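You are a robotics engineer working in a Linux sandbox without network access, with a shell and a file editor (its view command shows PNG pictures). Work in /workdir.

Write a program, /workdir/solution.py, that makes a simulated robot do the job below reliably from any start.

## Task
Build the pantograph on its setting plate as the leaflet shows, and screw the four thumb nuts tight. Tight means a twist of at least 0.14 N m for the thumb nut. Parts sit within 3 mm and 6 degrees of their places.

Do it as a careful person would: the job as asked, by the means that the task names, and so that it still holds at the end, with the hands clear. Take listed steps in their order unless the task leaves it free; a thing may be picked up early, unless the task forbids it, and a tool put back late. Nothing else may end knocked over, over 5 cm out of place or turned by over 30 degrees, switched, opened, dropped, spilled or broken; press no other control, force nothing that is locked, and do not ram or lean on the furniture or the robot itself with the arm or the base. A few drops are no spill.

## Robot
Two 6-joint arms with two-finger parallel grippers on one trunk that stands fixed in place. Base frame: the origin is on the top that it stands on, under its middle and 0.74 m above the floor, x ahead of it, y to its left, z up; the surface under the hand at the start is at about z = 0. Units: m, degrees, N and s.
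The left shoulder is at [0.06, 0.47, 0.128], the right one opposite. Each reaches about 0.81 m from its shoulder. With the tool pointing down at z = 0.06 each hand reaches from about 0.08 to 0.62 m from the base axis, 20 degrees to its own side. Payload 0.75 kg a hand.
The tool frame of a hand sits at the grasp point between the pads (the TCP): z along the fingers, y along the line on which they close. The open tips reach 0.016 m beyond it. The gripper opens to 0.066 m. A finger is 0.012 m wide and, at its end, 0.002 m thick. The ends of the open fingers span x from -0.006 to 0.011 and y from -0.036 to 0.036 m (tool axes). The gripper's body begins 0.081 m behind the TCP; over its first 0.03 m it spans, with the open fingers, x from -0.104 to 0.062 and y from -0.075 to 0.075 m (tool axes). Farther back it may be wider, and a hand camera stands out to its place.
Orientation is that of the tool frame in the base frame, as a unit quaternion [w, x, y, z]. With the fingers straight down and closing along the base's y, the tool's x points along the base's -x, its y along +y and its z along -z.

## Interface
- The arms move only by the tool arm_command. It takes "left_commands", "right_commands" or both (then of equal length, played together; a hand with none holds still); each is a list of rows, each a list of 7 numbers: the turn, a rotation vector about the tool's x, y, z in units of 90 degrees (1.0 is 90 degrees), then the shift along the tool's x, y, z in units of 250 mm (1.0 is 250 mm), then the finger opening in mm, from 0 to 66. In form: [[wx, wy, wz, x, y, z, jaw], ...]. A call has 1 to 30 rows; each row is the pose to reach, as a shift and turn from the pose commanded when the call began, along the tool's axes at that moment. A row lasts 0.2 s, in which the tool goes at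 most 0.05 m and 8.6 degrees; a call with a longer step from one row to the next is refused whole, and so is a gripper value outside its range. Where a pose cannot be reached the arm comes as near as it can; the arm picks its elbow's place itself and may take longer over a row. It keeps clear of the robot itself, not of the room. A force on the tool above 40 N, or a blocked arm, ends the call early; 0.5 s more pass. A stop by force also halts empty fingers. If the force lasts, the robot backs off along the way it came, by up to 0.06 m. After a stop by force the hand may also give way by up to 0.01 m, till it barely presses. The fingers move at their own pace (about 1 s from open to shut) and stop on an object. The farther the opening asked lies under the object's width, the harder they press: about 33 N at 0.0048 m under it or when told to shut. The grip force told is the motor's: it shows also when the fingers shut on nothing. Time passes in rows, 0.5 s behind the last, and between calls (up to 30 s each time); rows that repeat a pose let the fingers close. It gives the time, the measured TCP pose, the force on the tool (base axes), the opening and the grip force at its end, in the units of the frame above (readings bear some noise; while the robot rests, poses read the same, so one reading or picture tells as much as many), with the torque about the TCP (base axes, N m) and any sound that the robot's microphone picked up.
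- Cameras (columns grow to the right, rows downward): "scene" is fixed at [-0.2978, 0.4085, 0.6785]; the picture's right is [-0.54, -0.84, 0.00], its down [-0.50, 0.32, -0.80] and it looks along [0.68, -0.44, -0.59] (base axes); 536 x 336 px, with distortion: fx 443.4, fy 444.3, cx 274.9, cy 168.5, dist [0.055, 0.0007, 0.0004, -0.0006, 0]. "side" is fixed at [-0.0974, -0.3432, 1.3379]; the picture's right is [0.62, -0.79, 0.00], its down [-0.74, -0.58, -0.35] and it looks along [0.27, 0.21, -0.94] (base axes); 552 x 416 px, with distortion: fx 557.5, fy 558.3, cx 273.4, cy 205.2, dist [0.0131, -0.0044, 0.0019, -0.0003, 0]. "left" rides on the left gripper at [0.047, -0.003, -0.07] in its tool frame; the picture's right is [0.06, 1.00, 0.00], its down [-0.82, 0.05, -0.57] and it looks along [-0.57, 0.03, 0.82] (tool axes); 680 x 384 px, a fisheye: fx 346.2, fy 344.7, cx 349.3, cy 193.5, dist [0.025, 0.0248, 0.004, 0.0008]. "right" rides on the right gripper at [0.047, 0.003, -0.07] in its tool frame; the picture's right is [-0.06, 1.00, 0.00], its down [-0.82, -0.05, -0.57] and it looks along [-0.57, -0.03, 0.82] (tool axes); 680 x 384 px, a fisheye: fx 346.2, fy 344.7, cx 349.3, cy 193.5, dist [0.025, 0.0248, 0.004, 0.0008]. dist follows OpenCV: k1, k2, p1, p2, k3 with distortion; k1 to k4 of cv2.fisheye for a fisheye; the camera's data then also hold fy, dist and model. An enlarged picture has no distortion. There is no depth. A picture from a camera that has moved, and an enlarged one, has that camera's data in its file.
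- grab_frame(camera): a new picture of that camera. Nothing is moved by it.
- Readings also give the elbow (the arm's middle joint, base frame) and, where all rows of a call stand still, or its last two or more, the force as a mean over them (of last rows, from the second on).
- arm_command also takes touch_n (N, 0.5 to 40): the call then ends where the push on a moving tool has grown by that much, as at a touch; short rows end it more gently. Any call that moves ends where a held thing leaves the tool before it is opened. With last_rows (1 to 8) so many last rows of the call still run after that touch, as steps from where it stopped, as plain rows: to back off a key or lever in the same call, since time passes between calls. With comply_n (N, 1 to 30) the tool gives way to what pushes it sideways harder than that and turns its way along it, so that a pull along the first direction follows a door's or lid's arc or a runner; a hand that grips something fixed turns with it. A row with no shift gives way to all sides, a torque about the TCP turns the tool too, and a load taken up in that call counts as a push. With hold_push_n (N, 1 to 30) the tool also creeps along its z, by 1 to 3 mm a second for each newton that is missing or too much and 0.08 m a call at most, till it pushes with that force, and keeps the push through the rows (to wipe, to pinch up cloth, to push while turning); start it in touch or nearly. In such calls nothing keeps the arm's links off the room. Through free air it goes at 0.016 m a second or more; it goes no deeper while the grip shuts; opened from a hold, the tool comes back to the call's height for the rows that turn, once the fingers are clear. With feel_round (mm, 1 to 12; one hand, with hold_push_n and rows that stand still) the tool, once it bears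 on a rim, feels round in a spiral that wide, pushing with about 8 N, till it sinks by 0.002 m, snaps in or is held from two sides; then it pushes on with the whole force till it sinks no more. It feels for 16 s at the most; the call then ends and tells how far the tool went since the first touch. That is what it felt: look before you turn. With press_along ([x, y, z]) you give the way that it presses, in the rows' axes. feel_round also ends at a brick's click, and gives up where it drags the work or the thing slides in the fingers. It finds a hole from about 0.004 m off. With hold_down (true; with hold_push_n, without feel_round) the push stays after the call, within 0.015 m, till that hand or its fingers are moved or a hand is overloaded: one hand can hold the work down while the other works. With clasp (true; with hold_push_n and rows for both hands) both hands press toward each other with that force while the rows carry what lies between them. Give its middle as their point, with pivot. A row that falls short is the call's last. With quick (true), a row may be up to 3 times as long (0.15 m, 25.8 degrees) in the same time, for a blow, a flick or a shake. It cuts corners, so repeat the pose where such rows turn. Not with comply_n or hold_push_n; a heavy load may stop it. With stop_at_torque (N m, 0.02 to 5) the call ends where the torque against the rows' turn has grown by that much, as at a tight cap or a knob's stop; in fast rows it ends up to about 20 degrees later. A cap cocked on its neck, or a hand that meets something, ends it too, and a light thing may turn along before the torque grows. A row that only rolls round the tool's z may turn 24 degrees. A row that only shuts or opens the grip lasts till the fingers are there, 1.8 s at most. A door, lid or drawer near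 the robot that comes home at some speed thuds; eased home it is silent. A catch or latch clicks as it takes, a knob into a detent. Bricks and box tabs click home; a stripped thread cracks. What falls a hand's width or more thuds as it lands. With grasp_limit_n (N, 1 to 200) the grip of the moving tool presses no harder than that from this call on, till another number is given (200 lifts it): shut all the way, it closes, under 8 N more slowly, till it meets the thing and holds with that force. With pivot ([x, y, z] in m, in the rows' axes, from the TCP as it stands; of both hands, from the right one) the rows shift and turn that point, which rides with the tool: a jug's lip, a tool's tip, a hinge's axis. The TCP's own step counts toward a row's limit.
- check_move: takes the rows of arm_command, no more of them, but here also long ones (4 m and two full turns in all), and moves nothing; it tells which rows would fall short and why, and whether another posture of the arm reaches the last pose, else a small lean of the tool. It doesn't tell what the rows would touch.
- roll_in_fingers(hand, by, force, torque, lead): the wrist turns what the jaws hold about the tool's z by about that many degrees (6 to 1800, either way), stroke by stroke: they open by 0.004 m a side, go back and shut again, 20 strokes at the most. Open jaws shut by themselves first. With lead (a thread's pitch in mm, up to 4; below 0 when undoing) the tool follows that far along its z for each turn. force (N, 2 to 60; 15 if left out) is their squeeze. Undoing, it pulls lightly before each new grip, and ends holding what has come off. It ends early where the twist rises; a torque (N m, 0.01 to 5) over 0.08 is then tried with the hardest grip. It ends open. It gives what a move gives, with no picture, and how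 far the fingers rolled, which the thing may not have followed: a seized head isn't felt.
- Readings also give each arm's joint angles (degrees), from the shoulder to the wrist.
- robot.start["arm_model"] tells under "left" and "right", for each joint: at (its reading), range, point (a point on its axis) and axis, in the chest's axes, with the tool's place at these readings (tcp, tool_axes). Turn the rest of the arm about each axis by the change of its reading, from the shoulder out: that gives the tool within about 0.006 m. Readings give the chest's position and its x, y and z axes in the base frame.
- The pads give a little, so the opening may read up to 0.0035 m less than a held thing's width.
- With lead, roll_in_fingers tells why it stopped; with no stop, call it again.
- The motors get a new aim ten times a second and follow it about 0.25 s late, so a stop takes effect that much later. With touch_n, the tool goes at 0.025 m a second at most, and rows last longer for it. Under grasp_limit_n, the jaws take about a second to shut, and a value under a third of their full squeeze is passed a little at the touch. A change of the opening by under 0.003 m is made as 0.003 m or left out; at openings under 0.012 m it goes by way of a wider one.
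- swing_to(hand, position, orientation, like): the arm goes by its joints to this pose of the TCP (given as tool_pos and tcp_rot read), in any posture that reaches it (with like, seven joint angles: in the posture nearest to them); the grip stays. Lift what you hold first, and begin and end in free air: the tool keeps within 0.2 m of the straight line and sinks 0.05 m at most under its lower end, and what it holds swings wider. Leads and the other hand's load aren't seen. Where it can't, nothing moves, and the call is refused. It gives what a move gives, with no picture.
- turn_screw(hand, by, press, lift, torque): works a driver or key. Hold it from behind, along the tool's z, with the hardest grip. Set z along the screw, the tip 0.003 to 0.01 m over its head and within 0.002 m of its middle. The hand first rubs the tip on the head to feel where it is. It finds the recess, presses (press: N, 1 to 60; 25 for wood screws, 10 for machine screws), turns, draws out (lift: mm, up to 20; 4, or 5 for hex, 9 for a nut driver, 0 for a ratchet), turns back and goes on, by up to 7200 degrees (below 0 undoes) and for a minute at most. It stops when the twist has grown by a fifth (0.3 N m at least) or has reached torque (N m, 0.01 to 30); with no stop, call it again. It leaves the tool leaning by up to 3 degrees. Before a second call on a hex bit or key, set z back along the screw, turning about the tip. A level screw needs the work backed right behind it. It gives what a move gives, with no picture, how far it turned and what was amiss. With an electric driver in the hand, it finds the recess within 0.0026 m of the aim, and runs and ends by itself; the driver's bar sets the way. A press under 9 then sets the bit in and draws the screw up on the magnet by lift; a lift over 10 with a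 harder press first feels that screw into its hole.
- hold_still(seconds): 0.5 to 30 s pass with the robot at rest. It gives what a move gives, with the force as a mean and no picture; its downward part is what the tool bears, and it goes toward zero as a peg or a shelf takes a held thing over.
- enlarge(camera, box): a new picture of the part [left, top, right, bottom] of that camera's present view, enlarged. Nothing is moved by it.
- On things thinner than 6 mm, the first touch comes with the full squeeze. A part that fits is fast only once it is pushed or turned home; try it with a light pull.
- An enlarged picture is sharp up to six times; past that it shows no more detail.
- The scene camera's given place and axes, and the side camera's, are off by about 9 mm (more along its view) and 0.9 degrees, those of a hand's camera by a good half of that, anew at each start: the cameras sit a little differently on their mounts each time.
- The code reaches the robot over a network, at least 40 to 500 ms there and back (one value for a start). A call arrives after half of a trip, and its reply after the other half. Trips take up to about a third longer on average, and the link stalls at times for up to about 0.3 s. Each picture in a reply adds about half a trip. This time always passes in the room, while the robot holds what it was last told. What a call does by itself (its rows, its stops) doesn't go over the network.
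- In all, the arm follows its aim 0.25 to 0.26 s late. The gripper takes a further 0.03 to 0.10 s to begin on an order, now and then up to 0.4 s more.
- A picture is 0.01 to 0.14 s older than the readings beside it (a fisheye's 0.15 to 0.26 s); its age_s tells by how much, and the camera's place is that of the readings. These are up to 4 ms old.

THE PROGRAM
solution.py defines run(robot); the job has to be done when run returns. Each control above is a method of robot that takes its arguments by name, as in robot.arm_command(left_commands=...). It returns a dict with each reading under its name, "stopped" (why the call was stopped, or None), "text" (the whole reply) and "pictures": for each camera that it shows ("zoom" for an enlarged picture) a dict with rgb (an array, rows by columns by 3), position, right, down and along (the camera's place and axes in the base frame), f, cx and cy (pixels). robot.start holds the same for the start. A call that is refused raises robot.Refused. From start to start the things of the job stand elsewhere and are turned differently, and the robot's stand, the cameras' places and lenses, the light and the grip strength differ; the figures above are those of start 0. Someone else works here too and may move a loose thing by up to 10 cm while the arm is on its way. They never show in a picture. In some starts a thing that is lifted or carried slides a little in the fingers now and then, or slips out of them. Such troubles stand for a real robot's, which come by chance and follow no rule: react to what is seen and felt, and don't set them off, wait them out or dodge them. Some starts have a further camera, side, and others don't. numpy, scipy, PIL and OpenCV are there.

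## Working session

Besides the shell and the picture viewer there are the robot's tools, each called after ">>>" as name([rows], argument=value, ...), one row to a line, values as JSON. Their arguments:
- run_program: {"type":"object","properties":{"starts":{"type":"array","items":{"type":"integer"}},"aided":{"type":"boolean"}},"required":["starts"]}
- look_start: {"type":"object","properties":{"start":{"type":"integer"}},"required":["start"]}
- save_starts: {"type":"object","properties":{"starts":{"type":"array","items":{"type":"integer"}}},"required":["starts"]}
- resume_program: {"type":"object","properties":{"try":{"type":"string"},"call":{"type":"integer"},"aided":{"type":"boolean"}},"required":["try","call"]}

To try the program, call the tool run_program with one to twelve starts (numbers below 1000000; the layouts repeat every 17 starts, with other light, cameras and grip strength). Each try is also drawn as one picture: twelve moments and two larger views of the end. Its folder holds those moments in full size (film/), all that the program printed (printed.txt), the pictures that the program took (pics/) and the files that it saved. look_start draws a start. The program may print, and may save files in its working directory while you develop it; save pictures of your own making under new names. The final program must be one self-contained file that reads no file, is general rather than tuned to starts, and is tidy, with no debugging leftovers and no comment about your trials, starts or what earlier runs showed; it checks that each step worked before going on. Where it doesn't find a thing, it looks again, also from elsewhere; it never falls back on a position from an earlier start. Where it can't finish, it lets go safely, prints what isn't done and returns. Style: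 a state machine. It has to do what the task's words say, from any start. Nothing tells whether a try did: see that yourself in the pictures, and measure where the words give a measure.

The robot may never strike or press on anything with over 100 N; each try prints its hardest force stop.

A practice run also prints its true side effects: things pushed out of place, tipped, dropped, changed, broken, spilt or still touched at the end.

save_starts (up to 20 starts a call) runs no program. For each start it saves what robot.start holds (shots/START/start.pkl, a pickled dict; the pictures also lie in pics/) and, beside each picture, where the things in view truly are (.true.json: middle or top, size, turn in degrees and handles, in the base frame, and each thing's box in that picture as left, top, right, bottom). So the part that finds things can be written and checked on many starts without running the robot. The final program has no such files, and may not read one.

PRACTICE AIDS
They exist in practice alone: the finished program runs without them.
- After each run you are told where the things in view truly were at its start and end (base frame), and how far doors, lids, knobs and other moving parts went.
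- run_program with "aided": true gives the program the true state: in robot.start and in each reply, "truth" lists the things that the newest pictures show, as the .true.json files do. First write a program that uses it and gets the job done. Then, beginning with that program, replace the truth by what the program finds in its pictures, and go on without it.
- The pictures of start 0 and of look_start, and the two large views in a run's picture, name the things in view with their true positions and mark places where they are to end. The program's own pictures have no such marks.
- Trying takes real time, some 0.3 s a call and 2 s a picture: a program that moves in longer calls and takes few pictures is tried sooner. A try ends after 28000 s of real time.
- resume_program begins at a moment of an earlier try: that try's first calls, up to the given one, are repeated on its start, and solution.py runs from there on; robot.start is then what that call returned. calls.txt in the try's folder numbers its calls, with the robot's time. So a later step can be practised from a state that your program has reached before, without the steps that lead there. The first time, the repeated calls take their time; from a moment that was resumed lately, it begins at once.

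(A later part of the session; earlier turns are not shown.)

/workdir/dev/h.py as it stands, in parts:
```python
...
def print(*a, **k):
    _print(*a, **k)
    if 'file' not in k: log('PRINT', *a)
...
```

>>> run_program(starts=[4103,6325,8547,12981,20403,11870])

```text
start 4103: the program ran to its end; ended at 1646 s after 975 calls; force stops 0; side effects: none; picture: runs/053_start4103/film.png
truly, at the start (base frame, m): long bar middle [0.326, 0.386, 0.035], turned 2.0 degrees; short bar middle [0.33, 0.291, 0.035], turned 2.0 degrees; pencil bar middle [0.316, 0.338, 0.043], turned 2.0 degrees; short bar middle [0.324, 0.434, 0.035], turned 2.0 degrees; joint post middle [0.319, -0.179, 0.028], turned -125.0 degrees; joint post middle [0.331, -0.367, 0.024], turned 149.0 degrees; joint post middle [0.244, -0.33, 0.028], turned -41.0 degrees; joint post middle [0.44, -0.261, 0.028], turned -73.0 degrees; thumb nut middle [0.206, -0.259, 0.015], turned -33.0 degrees; thumb nut middle [0.291, -0.259, 0.015], turned -107.0 degrees; thumb nut middle [0.384, -0.19, 0.015], turned 151.0 degrees; thumb nut middle [0.503, -0.311, 0.015], turned 177.0 degrees; setting plate middle [0.34, 0.057, 0.026], turned -88.0 degrees; pantograph board middle [0.34, 0.057, 0.016], turned -88.0 degrees; pantograph leaflet middle [0.608, 0.047, 0.133], turned -86.0 degrees
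truly, at the end (base frame, m): long bar middle [0.336, 0.132, 0.035], turned -40.0 degrees; short bar middle [0.3, 0.017, 0.034], turned -40.0 degrees; pencil bar middle [0.343, -0.019, 0.05], turned -136.0 degrees; short bar middle [0.296, 0.093, 0.041], turned -136.0 degrees; joint post middle [0.423, 0.06, 0.034], turned 91.0 degrees; joint post middle [0.256, 0.054, 0.034], turned -180.0 degrees; joint post middle [0.337, 0.132, 0.034], turned -180.0 degrees; joint post middle [0.343, -0.018, 0.034], turned 1.0 degrees; thumb nut middle [0.256, 0.054, 0.051], turned -14.0 degrees; thumb nut middle [0.423, 0.06, 0.051], turned -105.0 degrees; thumb nut middle [0.343, -0.018, 0.051], turned 176.0 degrees; thumb nut middle [0.337, 0.132, 0.051], turned -108.0 degrees
verify: the short bar A-D does not sit in its place
The pantograph is built and its nuts are tight.

start 6325: the program ran to its end; ended at 2005 s after 1000 calls; force stops 0; side effects: none; picture: runs/053_start6325/film.png
truly, at the start (base frame, m): long bar middle [0.371, 0.296, 0.035], turned -4.0 degrees; short bar middle [0.365, 0.201, 0.035], turned -4.0 degrees; pencil bar middle [0.356, 0.249, 0.043], turned -4.0 degrees; short bar middle [0.374, 0.344, 0.035], turned -4.0 degrees; joint post middle [0.332, -0.354, 0.028], turned 119.0 degrees; joint post middle [0.401, -0.478, 0.011], turned 156.0 degrees; joint post middle [0.261, -0.251, 0.028], turned -21.0 degrees; joint post middle [0.38, -0.384, 0.028], turned -125.0 degrees; thumb nut middle [0.17, -0.375, 0.01], turned 27.0 degrees; thumb nut middle [0.19, -0.284, 0.015], turned 45.0 degrees; thumb nut middle [0.469, -0.392, 0.015], turned 122.0 degrees; thumb nut middle [0.448, -0.343, 0.015], turned -59.0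 degrees; setting plate middle [0.35, -0.034, 0.026], turned -94.0 degrees; pantograph board middle [0.35, -0.034, 0.016], turned -94.0 degrees; pantograph leaflet middle [0.625, -0.135, 0.133], turned -94.0 degrees
truly, at the end (base frame, m): long bar middle [0.355, 0.042, 0.035], turned -46.0 degrees; short bar middle [0.306, -0.069, 0.034], turned -46.0 degrees; pencil bar middle [0.345, -0.109, 0.05], turned -141.0 degrees; short bar middle [0.311, 0.007, 0.041], turned -142.0 degrees; joint post middle [0.433, -0.038, 0.034], turned 176.0 degrees; joint post middle [0.267, -0.028, 0.034], turned 85.0 degrees; joint post middle [0.345, -0.108, 0.034], turned -6.0 degrees; joint post middle [0.355, 0.042, 0.034], turned -96.0 degrees; thumb nut middle [0.267, -0.028, 0.051], turned -172.0 degrees; thumb nut middle [0.345, -0.108, 0.051], turned 40.0 degrees; thumb nut middle [0.355, 0.042, 0.051], turned 171.0 degrees; thumb nut middle [0.433, -0.038, 0.051], turned -19.0 degrees
The pantograph is built and its nuts are tight.

start 8547: the program ran to its end; ended at 1534 s after 1017 calls; force stops 0; side effects: none; picture: runs/053_start8547/film.png
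truly, at the start (base frame, m): long bar middle [0.365, 0.305, 0.035], turned -3.0 degrees; short bar middle [0.361, 0.21, 0.035], turned -3.0 degrees; pencil bar middle [0.313, 0.26, 0.043], turned -7.0 degrees; short bar middle [0.368, 0.353, 0.035], turned -3.0 degrees; joint post middle [0.176, -0.193, 0.024], turned 39.0 degrees; joint post middle [0.514, -0.367, 0.011], turned -67.0 degrees; joint post middle [0.384, -0.237, 0.028], turned -73.0 degrees; joint post middle [0.458, -0.419, 0.028], turned 70.0 degrees; thumb nut middle [0.257, -0.274, 0.015], turned -169.0 degrees; thumb nut middle [0.186, -0.283, 0.015], turned 115.0 degrees; thumb nut middle [0.314, -0.258, 0.015], turned -57.0 degrees; thumb nut middle [0.366, -0.447, 0.011], turned -7.0 degrees; setting plate middle [0.348, -0.024, 0.026], turned -93.0 degrees; pantograph board middle [0.348, -0.024, 0.016], turned -93.0 degrees; pantograph leaflet middle [0.622, -0.075, 0.133], turned -91.0 degrees
truly, at the end (base frame, m): long bar middle [0.352, 0.051, 0.035], turned -45.0 degrees; short bar middle [0.304, -0.06, 0.034], turned -45.0 degrees; pencil bar middle [0.344, -0.1, 0.05], turned -141.0 degrees; short bar middle [0.308, 0.015, 0.041], turned -141.0 degrees; joint post middle [0.352, 0.051, 0.034], turned 85.0 degrees; joint post middle [0.265, -0.02, 0.034], turned -95.0 degrees; joint post middle [0.431, -0.029, 0.034], turned -95.0 degrees; joint post middle [0.344, -0.099, 0.034], turned 85.0 degrees; thumb nut middle [0.431, -0.029, 0.051], turned -145.0 degrees; thumb nut middle [0.344, -0.099, 0.051], turned 117.0 degrees; thumb nut middle [0.265, -0.02, 0.051], turned -20.0 degrees; thumb nut middle [0.352, 0.051, 0.051], turned 119.0 degrees
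pick: the nut is no longer where it was
The pantograph is built and its nuts are tight.

start 12981: the program ran to its end; ended at 1608 s after 1076 calls; force stops 1, the hardest at 46 N; side effects: none; picture: runs/053_start12981/film.png
truly, at the start (base frame, m): long bar middle [0.373, 0.336, 0.035], turned -5.0 degrees; short bar middle [0.365, 0.241, 0.035], turned -5.0 degrees; pencil bar middle [0.434, 0.275, 0.041], turned -5.0 degrees; short bar middle [0.378, 0.384, 0.035], turned -5.0 degrees; joint post middle [0.249, -0.425, 0.011], turned 10.0 degrees; joint post middle [0.252, -0.188, 0.028], turned -133.0 degrees; joint post middle [0.428, -0.402, 0.028], turned 95.0 degrees; joint post middle [0.453, -0.356, 0.028], turned -25.0 degrees; thumb nut middle [0.133, -0.3, 0.006], turned 21.0 degrees; thumb nut middle [0.217, -0.289, 0.015], turned 75.0 degrees; thumb nut middle [0.171, -0.142, 0.01], turned -63.0 degrees; thumb nut middle [0.183, -0.2, 0.015], turned 153.0 degrees; setting plate middle [0.343, 0.007, 0.026], turned -95.0 degrees; pantograph board middle [0.343, 0.007, 0.016], turned -95.0 degrees; pantograph leaflet middle [0.61, -0.005, 0.133], turned -94.0 degrees
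truly, at the end (base frame, m): long bar middle [0.35, 0.081, 0.035], turned -47.0 degrees; short bar middle [0.298, -0.028, 0.034], turned -48.0 degrees; pencil bar middle [0.336, -0.069, 0.05], turned -143.0 degrees; short bar middle [0.305, 0.048, 0.041], turned -144.0 degrees; joint post middle [0.26, 0.015, 0.034], turned 84.0 degrees; joint post middle [0.426, -0.001, 0.034], turned -97.0 degrees; joint post middle [0.35, 0.082, 0.034], turned 173.0 degrees; joint post middle [0.336, -0.068, 0.034], turned -5.0 degrees; thumb nut middle [0.26, 0.015, 0.051], turned 57.0 degrees; thumb nut middle [0.336, -0.068, 0.051], turned 77.0 degrees; thumb nut middle [0.35, 0.082, 0.051], turned -172.0 degrees; thumb nut middle [0.426, -0.001, 0.051], turned 147.0 degrees
pick: the right arm stopped: stopped (right hand): the force on the tool passed its limit at 46 N (the readings are from after the stop); the commanded pose is now the measured one
The pantograph is built and its nuts are tight.

start 20403: the program ran to its end; ended at 1447 s after 998 calls; force stops 0; side effects: none; picture: runs/053_start20403/film.png
truly, at the start (base frame, m): long bar middle [0.324, 0.316, 0.035], turned 3.0 degrees; short bar middle [0.328, 0.221, 0.035], turned 3.0 degrees; pencil bar middle [0.314, 0.268, 0.043], turned 3.0 degrees; short bar middle [0.322, 0.364, 0.035], turned 3.0 degrees; joint post middle [0.435, -0.392, 0.028], turned 90.0 degrees; joint post middle [0.199, -0.061, 0.028], turned 101.0 degrees; joint post middle [0.368, -0.337, 0.028], turned 115.0 degrees; joint post middle [0.419, -0.27, 0.028], turned 174.0 degrees; thumb nut middle [0.295, -0.384, 0.015], turned -36.0 degrees; thumb nut middle [0.158, -0.3, 0.006], turned 147.0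 degrees; thumb nut middle [0.509, -0.264, 0.008], turned -67.0 degrees; thumb nut middle [0.354, -0.45, 0.006], turned 159.0 degrees; setting plate middle [0.338, -0.013, 0.026], turned -87.0 degrees; pantograph board middle [0.338, -0.013, 0.016], turned -87.0 degrees; pantograph leaflet middle [0.604, 0.007, 0.133], turned -87.0 degrees
truly, at the end (base frame, m): long bar middle [0.335, 0.061, 0.035], turned -40.0 degrees; short bar middle [0.298, -0.054, 0.034], turned -40.0 degrees; pencil bar middle [0.341, -0.089, 0.05], turned -135.0 degrees; short bar middle [0.295, 0.022, 0.041], turned -136.0 degrees; joint post middle [0.255, -0.017, 0.034], turned -179.0 degrees; joint post middle [0.335, 0.061, 0.034], turned 90.0 degrees; joint post middle [0.341, -0.088, 0.034], turned -179.0 degrees; joint post middle [0.421, -0.01, 0.034], turned -179.0 degrees; thumb nut middle [0.421, -0.01, 0.051], turned -3.0 degrees; thumb nut middle [0.341, -0.088, 0.051], turned 148.0 degrees; thumb nut middle [0.335, 0.061, 0.051], turned -42.0 degrees; thumb nut middle [0.255, -0.017, 0.051], turned 25.0 degrees
The pantograph is built and its nuts are tight.

start 11870: the program ran to its end; ended at 1634 s after 1064 calls; force stops 0; side effects: none; picture: runs/053_start11870/film.png
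truly, at the start (base frame, m): long bar middle [0.345, 0.355, 0.035], turned 0.0 degrees; short bar middle [0.345, 0.26, 0.035], turned 0.0 degrees; pencil bar middle [0.333, 0.307, 0.043], turned 0.0 degrees; short bar middle [0.345, 0.403, 0.035], turned 0.0 degrees; joint post middle [0.483, -0.381, 0.028], turned 151.0 degrees; joint post middle [0.167, -0.167, 0.011], turned 178.0 degrees; joint post middle [0.168, -0.112, 0.011], turned 73.0 degrees; joint post middle [0.293, -0.374, 0.028], turned -71.0 degrees; thumb nut middle [0.19, -0.33, 0.01], turned 129.0 degrees; thumb nut middle [0.19, -0.28, 0.009], turned -120.0 degrees; thumb nut middle [0.483, -0.288, 0.015], turned -22.0 degrees; thumb nut middle [0.398, -0.384, 0.015], turned -176.0 degrees; setting plate middle [0.347, 0.025, 0.026], turned -90.0 degrees; pantograph board middle [0.347, 0.025, 0.016], turned -90.0 degrees; pantograph leaflet middle [0.618, 0.02, 0.133], turned -90.0 degrees
truly, at the end (base frame, m): long bar middle [0.347, 0.101, 0.035], turned -42.0 degrees; short bar middle [0.305, -0.013, 0.034], turned -42.0 degrees; pencil bar middle [0.347, -0.05, 0.05], turned -138.0 degrees; short bar middle [0.305, 0.063, 0.041], turned -138.0 degrees; joint post middle [0.346, 0.1, 0.034], turned -92.0 degrees; joint post middle [0.264, 0.025, 0.034], turned -91.0 degrees; joint post middle [0.347, -0.049, 0.034], turned -2.0 degrees; joint post middle [0.43, 0.026, 0.034], turned -1.0 degrees; thumb nut middle [0.264, 0.025, 0.051], turned 75.0 degrees; thumb nut middle [0.43, 0.026, 0.051], turned 148.0 degrees; thumb nut middle [0.347, -0.049, 0.051], turned 22.0 degrees; thumb nut middle [0.346, 0.1, 0.051], turned -117.0 degrees
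carry: no free way for the right arm
carry: no free way for the right arm
The pantograph is built and its nuts are tight.
```

```bash
cd /workdir && cmp solution.py old/final_v1.py && echo same && wc -l solution.py && ls runs | tail -8
```

```text
same
2129 solution.py
051_start88
052_start88
053_start11870
053_start12981
053_start20403
053_start4103
053_start6325
053_start8547
```

>>> run_program(starts=[5214,7436,9658,10769,15314,30609])

```text
start 5214: the program ran to its end; ended at 1599 s after 957 calls; force stops 0; side effects: none; picture: runs/054_start5214/film.png
truly, at the start (base frame, m): long bar middle [0.296, 0.32, 0.035], turned 6.0 degrees; short bar middle [0.307, 0.225, 0.035], turned 6.0 degrees; pencil bar middle [0.29, 0.271, 0.043], turned 6.0 degrees; short bar middle [0.291, 0.367, 0.035], turned 6.0 degrees; joint post middle [0.357, -0.381, 0.028], turned -79.0 degrees; joint post middle [0.441, -0.251, 0.028], turned -154.0 degrees; joint post middle [0.2, -0.171, 0.028], turned -149.0 degrees; joint post middle [0.231, -0.224, 0.028], turned -96.0 degrees; thumb nut middle [0.147, -0.305, 0.006], turned 125.0 degrees; thumb nut middle [0.057, -0.319, 0.006], turned -87.0 degrees; thumb nut middle [0.494, -0.248, 0.015], turned -122.0 degrees; thumb nut middle [0.401, -0.311, 0.015], turned -39.0 degrees; setting plate middle [0.332, -0.009, 0.026], turned -84.0 degrees; pantograph board middle [0.332, -0.009, 0.016], turned -84.0 degrees; pantograph leaflet middle [0.595, 0.017, 0.133], turned -83.0 degrees
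truly, at the end (base frame, m): long bar middle [0.324, 0.066, 0.035], turned -36.0 degrees; short bar middle [0.294, -0.051, 0.034], turned -36.0 degrees; pencil bar middle [0.339, -0.084, 0.05], turned -132.0 degrees; short bar middle [0.286, 0.024, 0.041], turned -131.0 degrees; joint post middle [0.249, -0.017, 0.034], turned 4.0 degrees; joint post middle [0.414, 0.0, 0.034], turned -175.0 degrees; joint post middle [0.324, 0.066, 0.034], turned -176.0 degrees; joint post middle [0.339, -0.084, 0.034], turned -84.0 degrees; thumb nut middle [0.249, -0.017, 0.051], turned 133.0 degrees; thumb nut middle [0.324, 0.066, 0.051], turned 34.0 degrees; thumb nut middle [0.414, 0.0, 0.051], turned -102.0 degrees; thumb nut middle [0.339, -0.084, 0.051], turned -12.0 degrees
The pantograph is built and its nuts are tight.

start 7436: the program ran to its end; ended at 1851 s after 980 calls; force stops 0; side effects: none; picture: runs/054_start7436/film.png
truly, at the start (base frame, m): long bar middle [0.33, 0.373, 0.035], turned 1.0 degrees; short bar middle [0.332, 0.278, 0.035], turned 1.0 degrees; pencil bar middle [0.319, 0.325, 0.043], turned 1.0 degrees; short bar middle [0.329, 0.421, 0.035], turned 1.0 degrees; joint post middle [0.196, -0.191, 0.028], turned -174.0 degrees; joint post middle [0.327, -0.332, 0.028], turned 170.0 degrees; joint post middle [0.478, -0.335, 0.028], turned 16.0 degrees; joint post middle [0.349, -0.188, 0.028], turned -154.0 degrees; thumb nut middle [0.25, -0.333, 0.015], turned 105.0 degrees; thumb nut middle [0.138, -0.23, 0.006], turned -76.0 degrees; thumb nut middle [0.369, -0.34, 0.015], turned -126.0 degrees; thumb nut middle [0.408, -0.158, 0.015], turned -178.0 degrees; setting plate middle [0.336, 0.043, 0.026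], turned -89.0 degrees; pantograph board middle [0.336, 0.043, 0.016], turned -89.0 degrees; pantograph leaflet middle [0.611, 0.07, 0.133], turned -87.0 degrees
truly, at the end (base frame, m): long bar middle [0.334, 0.118, 0.035], turned -41.0 degrees; short bar middle [0.295, 0.004, 0.034], turned -41.0 degrees; pencil bar middle [0.337, -0.033, 0.05], turned -137.0 degrees; short bar middle [0.294, 0.079, 0.041], turned -137.0 degrees; joint post middle [0.334, 0.118, 0.034], turned 179.0 degrees; joint post middle [0.337, -0.032, 0.034], turned 179.0 degrees; joint post middle [0.253, 0.041, 0.034], turned 89.0 degrees; joint post middle [0.419, 0.044, 0.034], turned -91.0 degrees; thumb nut middle [0.334, 0.118, 0.051], turned -148.0 degrees; thumb nut middle [0.253, 0.041, 0.051], turned -77.0 degrees; thumb nut middle [0.419, 0.044, 0.051], turned -90.0 degrees; thumb nut middle [0.337, -0.032, 0.051], turned -171.0 degrees
The pantograph is built and its nuts are tight.

start 9658: the program ran to its end; ended at 1454 s after 932 calls; force stops 0; side effects: none; picture: runs/054_start9658/film.png
truly, at the start (base frame, m): long bar middle [0.349, 0.346, 0.035], turned -2.0 degrees; short bar middle [0.346, 0.251, 0.035], turned -2.0 degrees; pencil bar middle [0.335, 0.298, 0.043], turned -2.0 degrees; short bar middle [0.351, 0.394, 0.035], turned -2.0 degrees; joint post middle [0.278, -0.371, 0.028], turned 96.0 degrees; joint post middle [0.359, -0.35, 0.028], turned 23.0 degrees; joint post middle [0.408, -0.246, 0.028], turned 132.0 degrees; joint post middle [0.162, -0.367, 0.024], turned 135.0 degrees; thumb nut middle [0.088, -0.244, 0.006], turned -154.0 degrees; thumb nut middle [0.282, -0.324, 0.015], turned -160.0 degrees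; thumb nut middle [0.464, -0.313, 0.015], turned -111.0 degrees; thumb nut middle [0.341, -0.264, 0.015], turned -47.0 degrees; setting plate middle [0.338, 0.016, 0.026], turned -92.0 degrees; pantograph board middle [0.338, 0.016, 0.016], turned -92.0 degrees; pantograph leaflet middle [0.618, 0.018, 0.133], turned -92.0 degrees
truly, at the end (base frame, m): long bar middle [0.34, 0.091, 0.035], turned -44.0 degrees; short bar middle [0.295, -0.021, 0.034], turned -44.0 degrees; pencil bar middle [0.335, -0.059, 0.05], turned -140.0 degrees; short bar middle [0.297, 0.055, 0.041], turned -140.0 degrees; joint post middle [0.335, -0.059, 0.034], turned 177.0 degrees; joint post middle [0.421, 0.013, 0.034], turned 86.0 degrees; joint post middle [0.341, 0.091, 0.034], turned 176.0 degrees; joint post middle [0.255, 0.019, 0.034], turned -94.0 degrees; thumb nut middle [0.335, -0.059, 0.051], turned 175.0 degrees; thumb nut middle [0.255, 0.019, 0.051], turned -126.0 degrees; thumb nut middle [0.341, 0.091, 0.051], turned -64.0 degrees; thumb nut middle [0.421, 0.013, 0.051], turned -19.0 degrees
The pantograph is built and its nuts are tight.

start 10769: the program ran to its end; ended at 1823 s after 1008 calls; force stops 0; side effects: none; picture: runs/054_start10769/film.png
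truly, at the start (base frame, m): long bar middle [0.328, 0.295, 0.035], turned 2.0 degrees; short bar middle [0.332, 0.2, 0.035], turned 2.0 degrees; pencil bar middle [0.318, 0.247, 0.043], turned 2.0 degrees; short bar middle [0.326, 0.343, 0.035], turned 2.0 degrees; joint post middle [0.533, -0.276, 0.011], turned 17.0 degrees; joint post middle [0.416, -0.324, 0.028], turned 26.0 degrees; joint post middle [0.438, -0.43, 0.028], turned 65.0 degrees; joint post middle [0.214, -0.444, 0.028], turned -146.0 degrees; thumb nut middle [0.225, -0.377, 0.015], turned 28.0 degrees; thumb nut middle [0.329, -0.357, 0.015], turned -150.0 degrees; thumb nut middle [0.389, -0.393, 0.015], turned 167.0 degrees; thumb nut middle [0.339, -0.272, 0.015], turned -96.0 degrees; setting plate middle [0.342, -0.034, 0.026], turned -88.0 degrees; pantograph board middle [0.342, -0.034, 0.016], turned -88.0 degrees; pantograph leaflet middle [0.621, 0.007, 0.133], turned -89.0 degrees
truly, at the end (base frame, m): long bar middle [0.339, 0.041, 0.035], turned -39.0 degrees; short bar middle [0.302, -0.074, 0.034], turned -40.0 degrees; pencil bar middle [0.345, -0.11, 0.05], turned -136.0 degrees; short bar middle [0.299, 0.002, 0.041], turned -136.0 degrees; joint post middle [0.259, -0.037, 0.034], turned -180.0 degrees; joint post middle [0.425, -0.03, 0.034], turned 91.0 degrees; joint post middle [0.339, 0.041, 0.034], turned -180.0 degrees; joint post middle [0.345, -0.109, 0.034], turned -89.0 degrees; thumb nut middle [0.339, 0.041, 0.051], turned 129.0 degrees; thumb nut middle [0.259, -0.037, 0.051], turned -99.0 degrees; thumb nut middle [0.345, -0.109, 0.051], turned -152.0 degrees; thumb nut middle [0.425, -0.03, 0.051], turned -97.0 degrees
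pick: the nut is no longer where it was
The pantograph is built and its nuts are tight.

start 15314: the program ran to its end; ended at 1878 s after 1057 calls; force stops 0; side effects: none; picture: runs/054_start15314/film.png
truly, at the start (base frame, m): long bar middle [0.355, 0.348, 0.035], turned -2.0 degrees; short bar middle [0.352, 0.253, 0.035], turned -2.0 degrees; pencil bar middle [0.298, 0.313, 0.043], turned 0.0 degrees; short bar middle [0.357, 0.396, 0.035], turned -2.0 degrees; joint post middle [0.206, 0.107, 0.028], turned 26.0 degrees; joint post middle [0.443, -0.361, 0.028], turned 109.0 degrees; joint post middle [0.342, -0.196, 0.028], turned -140.0 degrees; joint post middle [0.424, -0.287, 0.028], turned -144.0 degrees; thumb nut middle [0.263, -0.27, 0.015], turned -103.0 degrees; thumb nut middle [0.274, -0.342, 0.015], turned -82.0 degrees; thumb nut middle [0.367, -0.356, 0.015], turned 86.0 degrees; thumb nut middle [0.295, -0.214, 0.015], turned 61.0 degrees; setting plate middle [0.343, 0.018, 0.026], turned -92.0 degrees; pantograph board middle [0.343, 0.018, 0.016], turned -92.0 degrees; pantograph leaflet middle [0.613, -0.038, 0.133], turned -90.0 degrees; framing board middle [0.374, 0.317, -0.19], turned -92.0 degrees
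truly, at the end (base frame, m): long bar middle [0.347, 0.093, 0.035], turned -44.0 degrees; short bar middle [0.3, -0.019, 0.034], turned -44.0 degrees; pencil bar middle [0.341, -0.058, 0.05], turned -140.0 degrees; short bar middle [0.304, 0.057, 0.041], turned -140.0 degrees; joint post middle [0.26, 0.021, 0.034], turned -4.0 degrees; joint post middle [0.34, -0.057, 0.034], turned 178.0 degrees; joint post middle [0.427, 0.015, 0.034], turned -94.0 degrees; joint post middle [0.346, 0.093, 0.034], turned -94.0 degrees; thumb nut middle [0.26, 0.021, 0.051], turned -71.0 degrees; thumb nut middle [0.346, 0.093, 0.051], turned -78.0 degrees; thumb nut middle [0.427, 0.015, 0.051], turned 130.0 degrees; thumb nut middle [0.34, -0.057, 0.051], turned 87.0 degrees; fox picture middle [0.332, 0.484, -0.132], turned -92.0 degrees
The pantograph is built and its nuts are tight.

start 30609: the program ran to its end; ended at 1517 s after 1062 calls; force stops 0; side effects: none; picture: runs/054_start30609/film.png
truly, at the start (base frame, m): long bar middle [0.315, 0.319, 0.035], turned 4.0 degrees; short bar middle [0.322, 0.224, 0.035], turned 4.0 degrees; pencil bar middle [0.306, 0.27, 0.043], turned 4.0 degrees; short bar middle [0.311, 0.367, 0.035], turned 4.0 degrees; joint post middle [0.4, -0.309, 0.028], turned 112.0 degrees; joint post middle [0.349, -0.323, 0.028], turned 61.0 degrees; joint post middle [0.18, -0.236, 0.011], turned 169.0 degrees; joint post middle [0.372, -0.408, 0.028], turned 103.0 degrees; thumb nut middle [0.157, -0.328, 0.006], turned 139.0 degrees; thumb nut middle [0.232, -0.345, 0.015], turned 71.0 degrees; thumb nut middle [0.288, -0.433, 0.008], turned -69.0 degrees; thumb nut middle [0.398, -0.266, 0.015], turned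 -13.0 degrees; setting plate middle [0.339, -0.01, 0.026], turned -86.0 degrees; pantograph board middle [0.339, -0.01, 0.016], turned -86.0 degrees; pantograph leaflet middle [0.616, -0.027, 0.133], turned -87.0 degrees
truly, at the end (base frame, m): long bar middle [0.333, 0.065, 0.035], turned -38.0 degrees; short bar middle [0.3, -0.051, 0.034], turned -38.0 degrees; pencil bar middle [0.344, -0.085, 0.05], turned -134.0 degrees; short bar middle [0.295, 0.025, 0.041], turned -134.0 degrees; joint post middle [0.333, 0.065, 0.034], turned -88.0 degrees; joint post middle [0.422, -0.004, 0.034], turned 92.0 degrees; joint post middle [0.256, -0.016, 0.034], turned -178.0 degrees; joint post middle [0.344, -0.084, 0.034], turned -177.0 degrees; thumb nut middle [0.333, 0.065, 0.051], turned 14.0 degrees; thumb nut middle [0.422, -0.004, 0.051], turned 46.0 degrees; thumb nut middle [0.256, -0.016, 0.051], turned 64.0 degrees; thumb nut middle [0.344, -0.084, 0.051], turned 9.0 degrees
The pantograph is built and its nuts are tight.
```

View /workdir/runs/054_start15314/film.png

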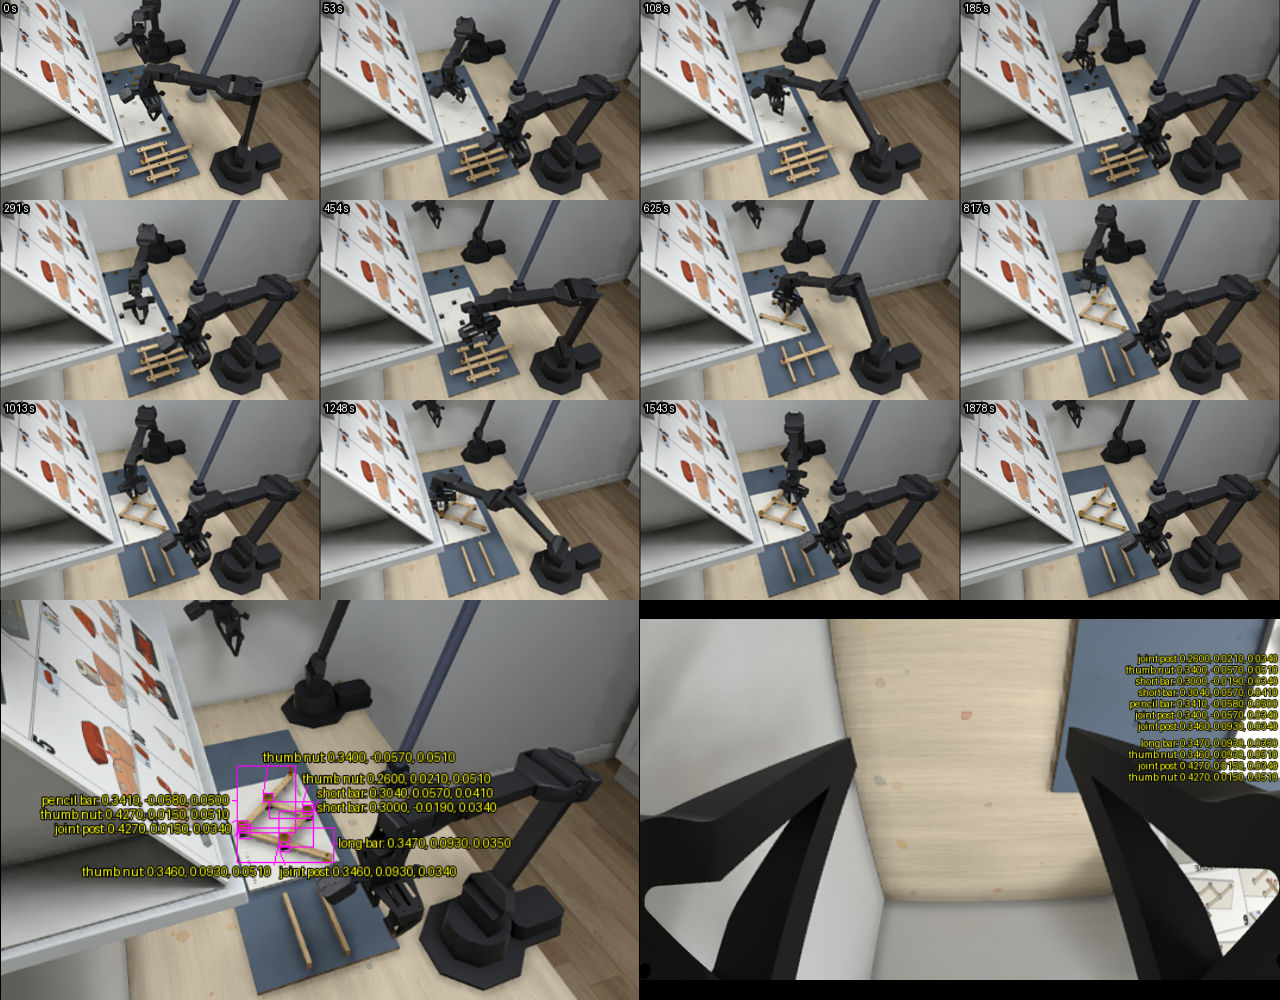

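```bash
cd /workdir && ls runs/053_start12981 runs/053_start12981/film && grep -n -i -E "stop|force" runs/053_start12981/calls.txt | head -20; head -5 runs/053_start12981/calls.txt; cat runs/053_start12981/printed.txt
```

```text
runs/053_start12981:
calls.txt
film
film.png
pics
printed.txt
solution.py

runs/053_start12981/film:
00_0s.png
01_53s.png
02_104s.png
03_153s.png
04_238s.png
05_371s.png
06_568s.png
07_744s.png
08_923s.png
09_1082s.png
10_1337s.png
11_1608s.png
1 3.6 s arm_command
2 7.0 s arm_command
3 11.1 s arm_command
4 11.9 s arm_command
5 12.1 s grab_frame
pick: the right arm stopped: stopped (right hand): the force on the tool passed its limit at 46 N (the readings are from after the stop); the commanded pose is now the measured one
The pantograph is built and its nuts are tight.
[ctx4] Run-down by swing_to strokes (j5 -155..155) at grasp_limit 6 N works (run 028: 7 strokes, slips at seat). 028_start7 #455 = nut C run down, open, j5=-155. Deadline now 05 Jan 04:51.
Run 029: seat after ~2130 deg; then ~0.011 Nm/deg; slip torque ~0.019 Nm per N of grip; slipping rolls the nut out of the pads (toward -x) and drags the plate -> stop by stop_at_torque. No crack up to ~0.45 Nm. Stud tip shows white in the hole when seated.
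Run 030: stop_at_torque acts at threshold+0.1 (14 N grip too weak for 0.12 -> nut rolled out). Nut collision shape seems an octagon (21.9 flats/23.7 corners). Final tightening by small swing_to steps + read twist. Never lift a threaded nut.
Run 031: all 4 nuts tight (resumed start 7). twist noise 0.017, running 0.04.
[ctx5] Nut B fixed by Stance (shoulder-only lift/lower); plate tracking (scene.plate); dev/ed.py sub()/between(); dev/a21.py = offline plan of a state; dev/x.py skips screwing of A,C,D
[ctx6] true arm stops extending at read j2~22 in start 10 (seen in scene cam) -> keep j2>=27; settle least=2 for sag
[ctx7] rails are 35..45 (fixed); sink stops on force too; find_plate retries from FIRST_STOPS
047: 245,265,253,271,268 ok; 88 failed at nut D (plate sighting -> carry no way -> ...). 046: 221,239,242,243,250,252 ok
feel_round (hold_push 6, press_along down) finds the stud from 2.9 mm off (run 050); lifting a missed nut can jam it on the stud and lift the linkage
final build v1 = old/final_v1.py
```

```bash
cd /workdir
cat > dev/tol.py <<'E'
import numpy as np
R={
5214:((.332,-.009,-84),[(.324,.066,-36),(.294,-.051,-36),(.339,-.084,-132),(.286,.024,-131)],[(.249,-.017,4),(.414,0,-175),(.324,.066,-176),(.339,-.084,-84)]),
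7436:((.336,.043,-89),[(.334,.118,-41),(.295,.004,-41),(.337,-.033,-137),(.294,.079,-137)],[(.334,.118,179),(.337,-.032,179),(.253,.041,89),(.419,.044,-91)]),
9658:((.338,.016,-92),[(.34,.091,-44),(.295,-.021,-44),(.335,-.059,-140),(.297,.055,-140)],[(.335,-.059,177),(.421,.013,86),(.341,.091,176),(.255,.019,-94)]),
10769:((.342,-.034,-88),[(.339,.041,-39),(.302,-.074,-40),(.345,-.11,-136),(.299,.002,-136)],[(.259,-.037,-180),(.425,-.03,91),(.339,.041,-180),(.345,-.109,-89)]),
15314:((.343,.018,-92),[(.347,.093,-44),(.3,-.019,-44),(.341,-.058,-140),(.304,.057,-140)],[(.26,.021,-4),(.34,-.057,178),(.427,.015,-94),(.346,.093,-94)]),
30609:((.339,-.01,-86),[(.333,.065,-38),(.3,-.051,-38),(.344,-.085,-134),(.295,.025,-134)],[(.333,.065,-88),(.422,-.004,92),(.256,-.016,-178),(.344,-.084,-177)])}
A,B,C,D=np.array([0,75.]),np.array([83.85,0]),np.array([0,-75.]),np.array([-83.85,0])
ang=lambda v:np.degrees(np.arctan2(v[1],v[0]))
bars=[(A,ang(B-A)),((C+D)/2,ang(C-D)),(C,ang(C-B)),((A+D)/2,ang(D-A))]
for s,(p,bs,ps) in R.items():
    t=np.radians(p[2]+90);M=np.array([[np.cos(t),np.sin(t)],[-np.sin(t),np.cos(t)]])
    loc=lambda q:M@(np.array(q[:2])-p[:2])*1000
    be=[(np.linalg.norm(loc(b)-g),abs((b[2]-p[2]-90-a+90)%180-90)) for b,(g,a) in zip(bs,bars)]
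    pe=[(min(np.linalg.norm(loc(q)-g) for g in (A,B,C,D)),abs((q[2]-p[2]+45)%90-45)) for q in ps]
    print(s,'bars max mm/deg',np.max(be,0).round(1),'posts',np.max(pe,0).round(1))
E
python3 dev/tol.py
awk '{d=$2-p; p=$2; print $1,$2,$4,d}' runs/053_start12981/calls.txt | awk '$3=="swing_to" && $4>5' | head -40; ls runs/053_start12981/pics | wc -l; grep -n "def twist\|TIGHT\|def tighten" solution.py
```

```text
5214 bars max mm/deg [0.9 1.2] posts [1.4 2. ]
7436 bars max mm/deg [1.1 0.2] posts [1. 2.]
9658 bars max mm/deg [1.  0.2] posts [0.8 2. ]
10769 bars max mm/deg [1.2 0.8] posts [1.3 2. ]
15314 bars max mm/deg [1.6 0.2] posts [0.8 2. ]
30609 bars max mm/deg [0.8 0.2] posts [0.8 2. ]
398
64:def twist(x):
1674:TIGHT = 0.27  # N m as read: well over the 0.14 that is asked, since the wrist's friction is in it
1729:            roll += np.clip((TIGHT - arm.twist) / 0.02, 2.5, 12)
1733:            if arm.twist > TIGHT:
```

```bash
cd /workdir && sed -n 1,60p solution.py && ls src && grep -n -i -E "start [0-9]|trial|debug|open\(|pickle|imwrite|truth" solution.py
```

```text
"""Builds the pantograph on its setting plate and screws its four thumb nuts tight.

The order is the leaflet's: posts, long bar, short bars, pencil bar, nuts. Everything is found with
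the hand cameras, by fitting the outlines of the kit's parts to the pictures. The states of Builder:

    find_plate > survey > choose                  calibrate both arms, list the loose parts
    choose > inspect > pick > carry > seat > verify > accept > choose
                              carry > set_down > choose       for a new grip or the other arm
    accept > reach_nut > turn_nut <> turn_back > leave_nut > verify       for a nut
    search, find_plate_again                      where something is not where it was
    recover > put_away or lower                   after any mishap
    choose > retire                               when all is done, or a step cannot be done
"""

import cv2
import numpy as np
from scipy.optimize import least_squares
from scipy.spatial.transform import Rotation


# ---------------------------------------------------------------- geometry
# Poses are 4 x 4 matrices; most helpers also take stacks of them.

MM = 0.001
UP = np.array([0.0, 0.0, 1.0])


def pose(R=np.eye(3), p=(0, 0, 0)):
    R, p = np.asarray(R, float), np.asarray(p, float)
    T = np.zeros(np.broadcast_shapes(R.shape[:-2], p.shape[:-1]) + (4, 4))
    T[..., :3, :3], T[..., :3, 3], T[..., 3, 3] = R, p, 1
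    return T


def shift(x=0.0, y=0.0, z=0.0):
    return pose(p=np.stack(np.broadcast_arrays(x, y, z), -1))


def inverse(T):
    R = np.swapaxes(T[..., :3, :3], -1, -2)
    return pose(R, -(R @ T[..., :3, 3:])[..., 0])


def apply(T, points):
    points = np.asarray(points, float)
    origin = T[..., :3, 3] if points.ndim == 1 else T[..., None, :3, 3]
    return points @ np.swapaxes(T[..., :3, :3], -1, -2) + origin


def rotation(vector):
    vector = np.asarray(vector, float)
    return Rotation.from_rotvec(vector.reshape(-1, 3)).as_matrix().reshape(vector.shape + (3,))


def rotvec(R):
    return Rotation.from_matrix(R.reshape(-1, 3, 3)).as_rotvec().reshape(R.shape[:-1])


def turn(axis, degrees):
    """Pose that turns about the x, y or z axis."""
s00_header.py
s10_geometry.py
s20_vision.py
s30_models.py
s35_hand.py
s38_kinds.py
s40_arm.py
s45_calibrate.py
s50_finding.py
s60_space.py
s65_scene.py
s70_plan.py
s75_skills.py
s90_main.py
1230:    trials = []
1235:            trials.append(fit_shape(views, kind.shape, best_pose(other, kind.shape, poses, 8), (8, 6, 4), others))
1236:    fits = [fit_shape(views, kind.shape, fit.T, (4, 3, 3, 3), others) for fit in sorted(trials, key=merit)[-5:]]
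1479:    def reopen(self):
2016:            job.reopen()
```

```bash
cd /workdir && ls runs/053_start12981/pics | grep png | tr '\n' ' ' | cut -c1-3500; echo; awk '{print $4}' runs/053_start12981/calls.txt | sort | uniq -c; awk 'NF>4' runs/053_start12981/calls.txt | head
```

```text
000_left.png 000_right.png 000_scene.png 000_side.png 006_right.png 009_right.png 013_right.png 016_right.png 020_right.png 022_right.png 026_right.png 030_right.png 031_zoom.png 038_left.png 041_left.png 045_left.png 047_left.png 051_left.png 054_left.png 058_left.png 062_left.png 063_zoom.png 065_left.png 068_left.png 072_left.png 077_right.png 079_right.png 082_right.png 085_right.png 087_right.png 088_zoom.png 092_zoom.png 096_zoom.png 1016_right.png 1019_right.png 1021_right.png 1022_zoom.png 1026_zoom.png 1029_zoom.png 1040_zoom.png 1041_right.png 1050_zoom.png 1054_right.png 1056_right.png 1061_zoom.png 1079_zoom.png 107_zoom.png 1086_zoom.png 108_right.png 1093_zoom.png 1100_zoom.png 1107_zoom.png 1115_zoom.png 1122_zoom.png 1137_left.png 1140_left.png 121_zoom.png 126_right.png 129_right.png 133_right.png 134_zoom.png 137_zoom.png 141_zoom.png 155_zoom.png 156_right.png 164_zoom.png 166_zoom.png 167_right.png 174_zoom.png 176_zoom.png 177_right.png 184_zoom.png 186_zoom.png 187_right.png 198_zoom.png 203_right.png 205_right.png 209_right.png 210_zoom.png 212_zoom.png 217_zoom.png 227_zoom.png 228_right.png 237_zoom.png 241_right.png 244_right.png 247_right.png 248_zoom.png 251_zoom.png 256_zoom.png 267_right.png 268_zoom.png 272_zoom.png 274_zoom.png 288_zoom.png 302_right.png 303_zoom.png 305_zoom.png 308_zoom.png 322_zoom.png 323_right.png 335_zoom.png 339_right.png 342_right.png 348_left.png 351_left.png 354_left.png 366_left.png 367_left.png 380_left.png 384_left.png 387_left.png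 391_left.png 394_left.png 397_left.png 407_left.png 408_left.png 422_left.png 426_left.png 429_left.png 432_left.png 435_left.png 438_left.png 450_left.png 451_left.png 465_left.png 469_left.png 472_left.png 476_left.png 481_left.png 484_left.png 495_left.png 505_left.png 507_left.png 513_right.png 523_right.png 524_right.png 534_right.png 538_right.png 541_right.png 543_right.png 544_zoom.png 547_zoom.png 549_zoom.png 562_zoom.png 563_right.png 569_zoom.png 573_right.png 576_right.png 578_zoom.png 598_zoom.png 605_zoom.png 612_zoom.png 626_zoom.png 629_zoom.png 646_zoom.png 654_zoom.png 661_zoom.png 678_right.png 681_right.png 684_right.png 685_zoom.png 688_zoom.png 691_zoom.png 704_zoom.png 705_right.png 711_zoom.png 715_right.png 717_right.png 723_zoom.png 745_zoom.png 756_zoom.png 769_zoom.png 780_zoom.png 794_zoom.png 806_zoom.png 820_zoom.png 832_zoom.png 845_zoom.png 856_zoom.png 875_left.png 878_left.png 882_right.png 883_zoom.png 887_zoom.png 890_zoom.png 903_zoom.png 904_right.png 910_zoom.png 914_right.png 917_right.png 921_zoom.png 939_zoom.png 946_zoom.png 959_zoom.png 966_zoom.png 974_zoom.png 987_zoom.png 994_zoom.png 

    375 arm_command
     91 enlarge
    104 grab_frame
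    506 swing_to
```

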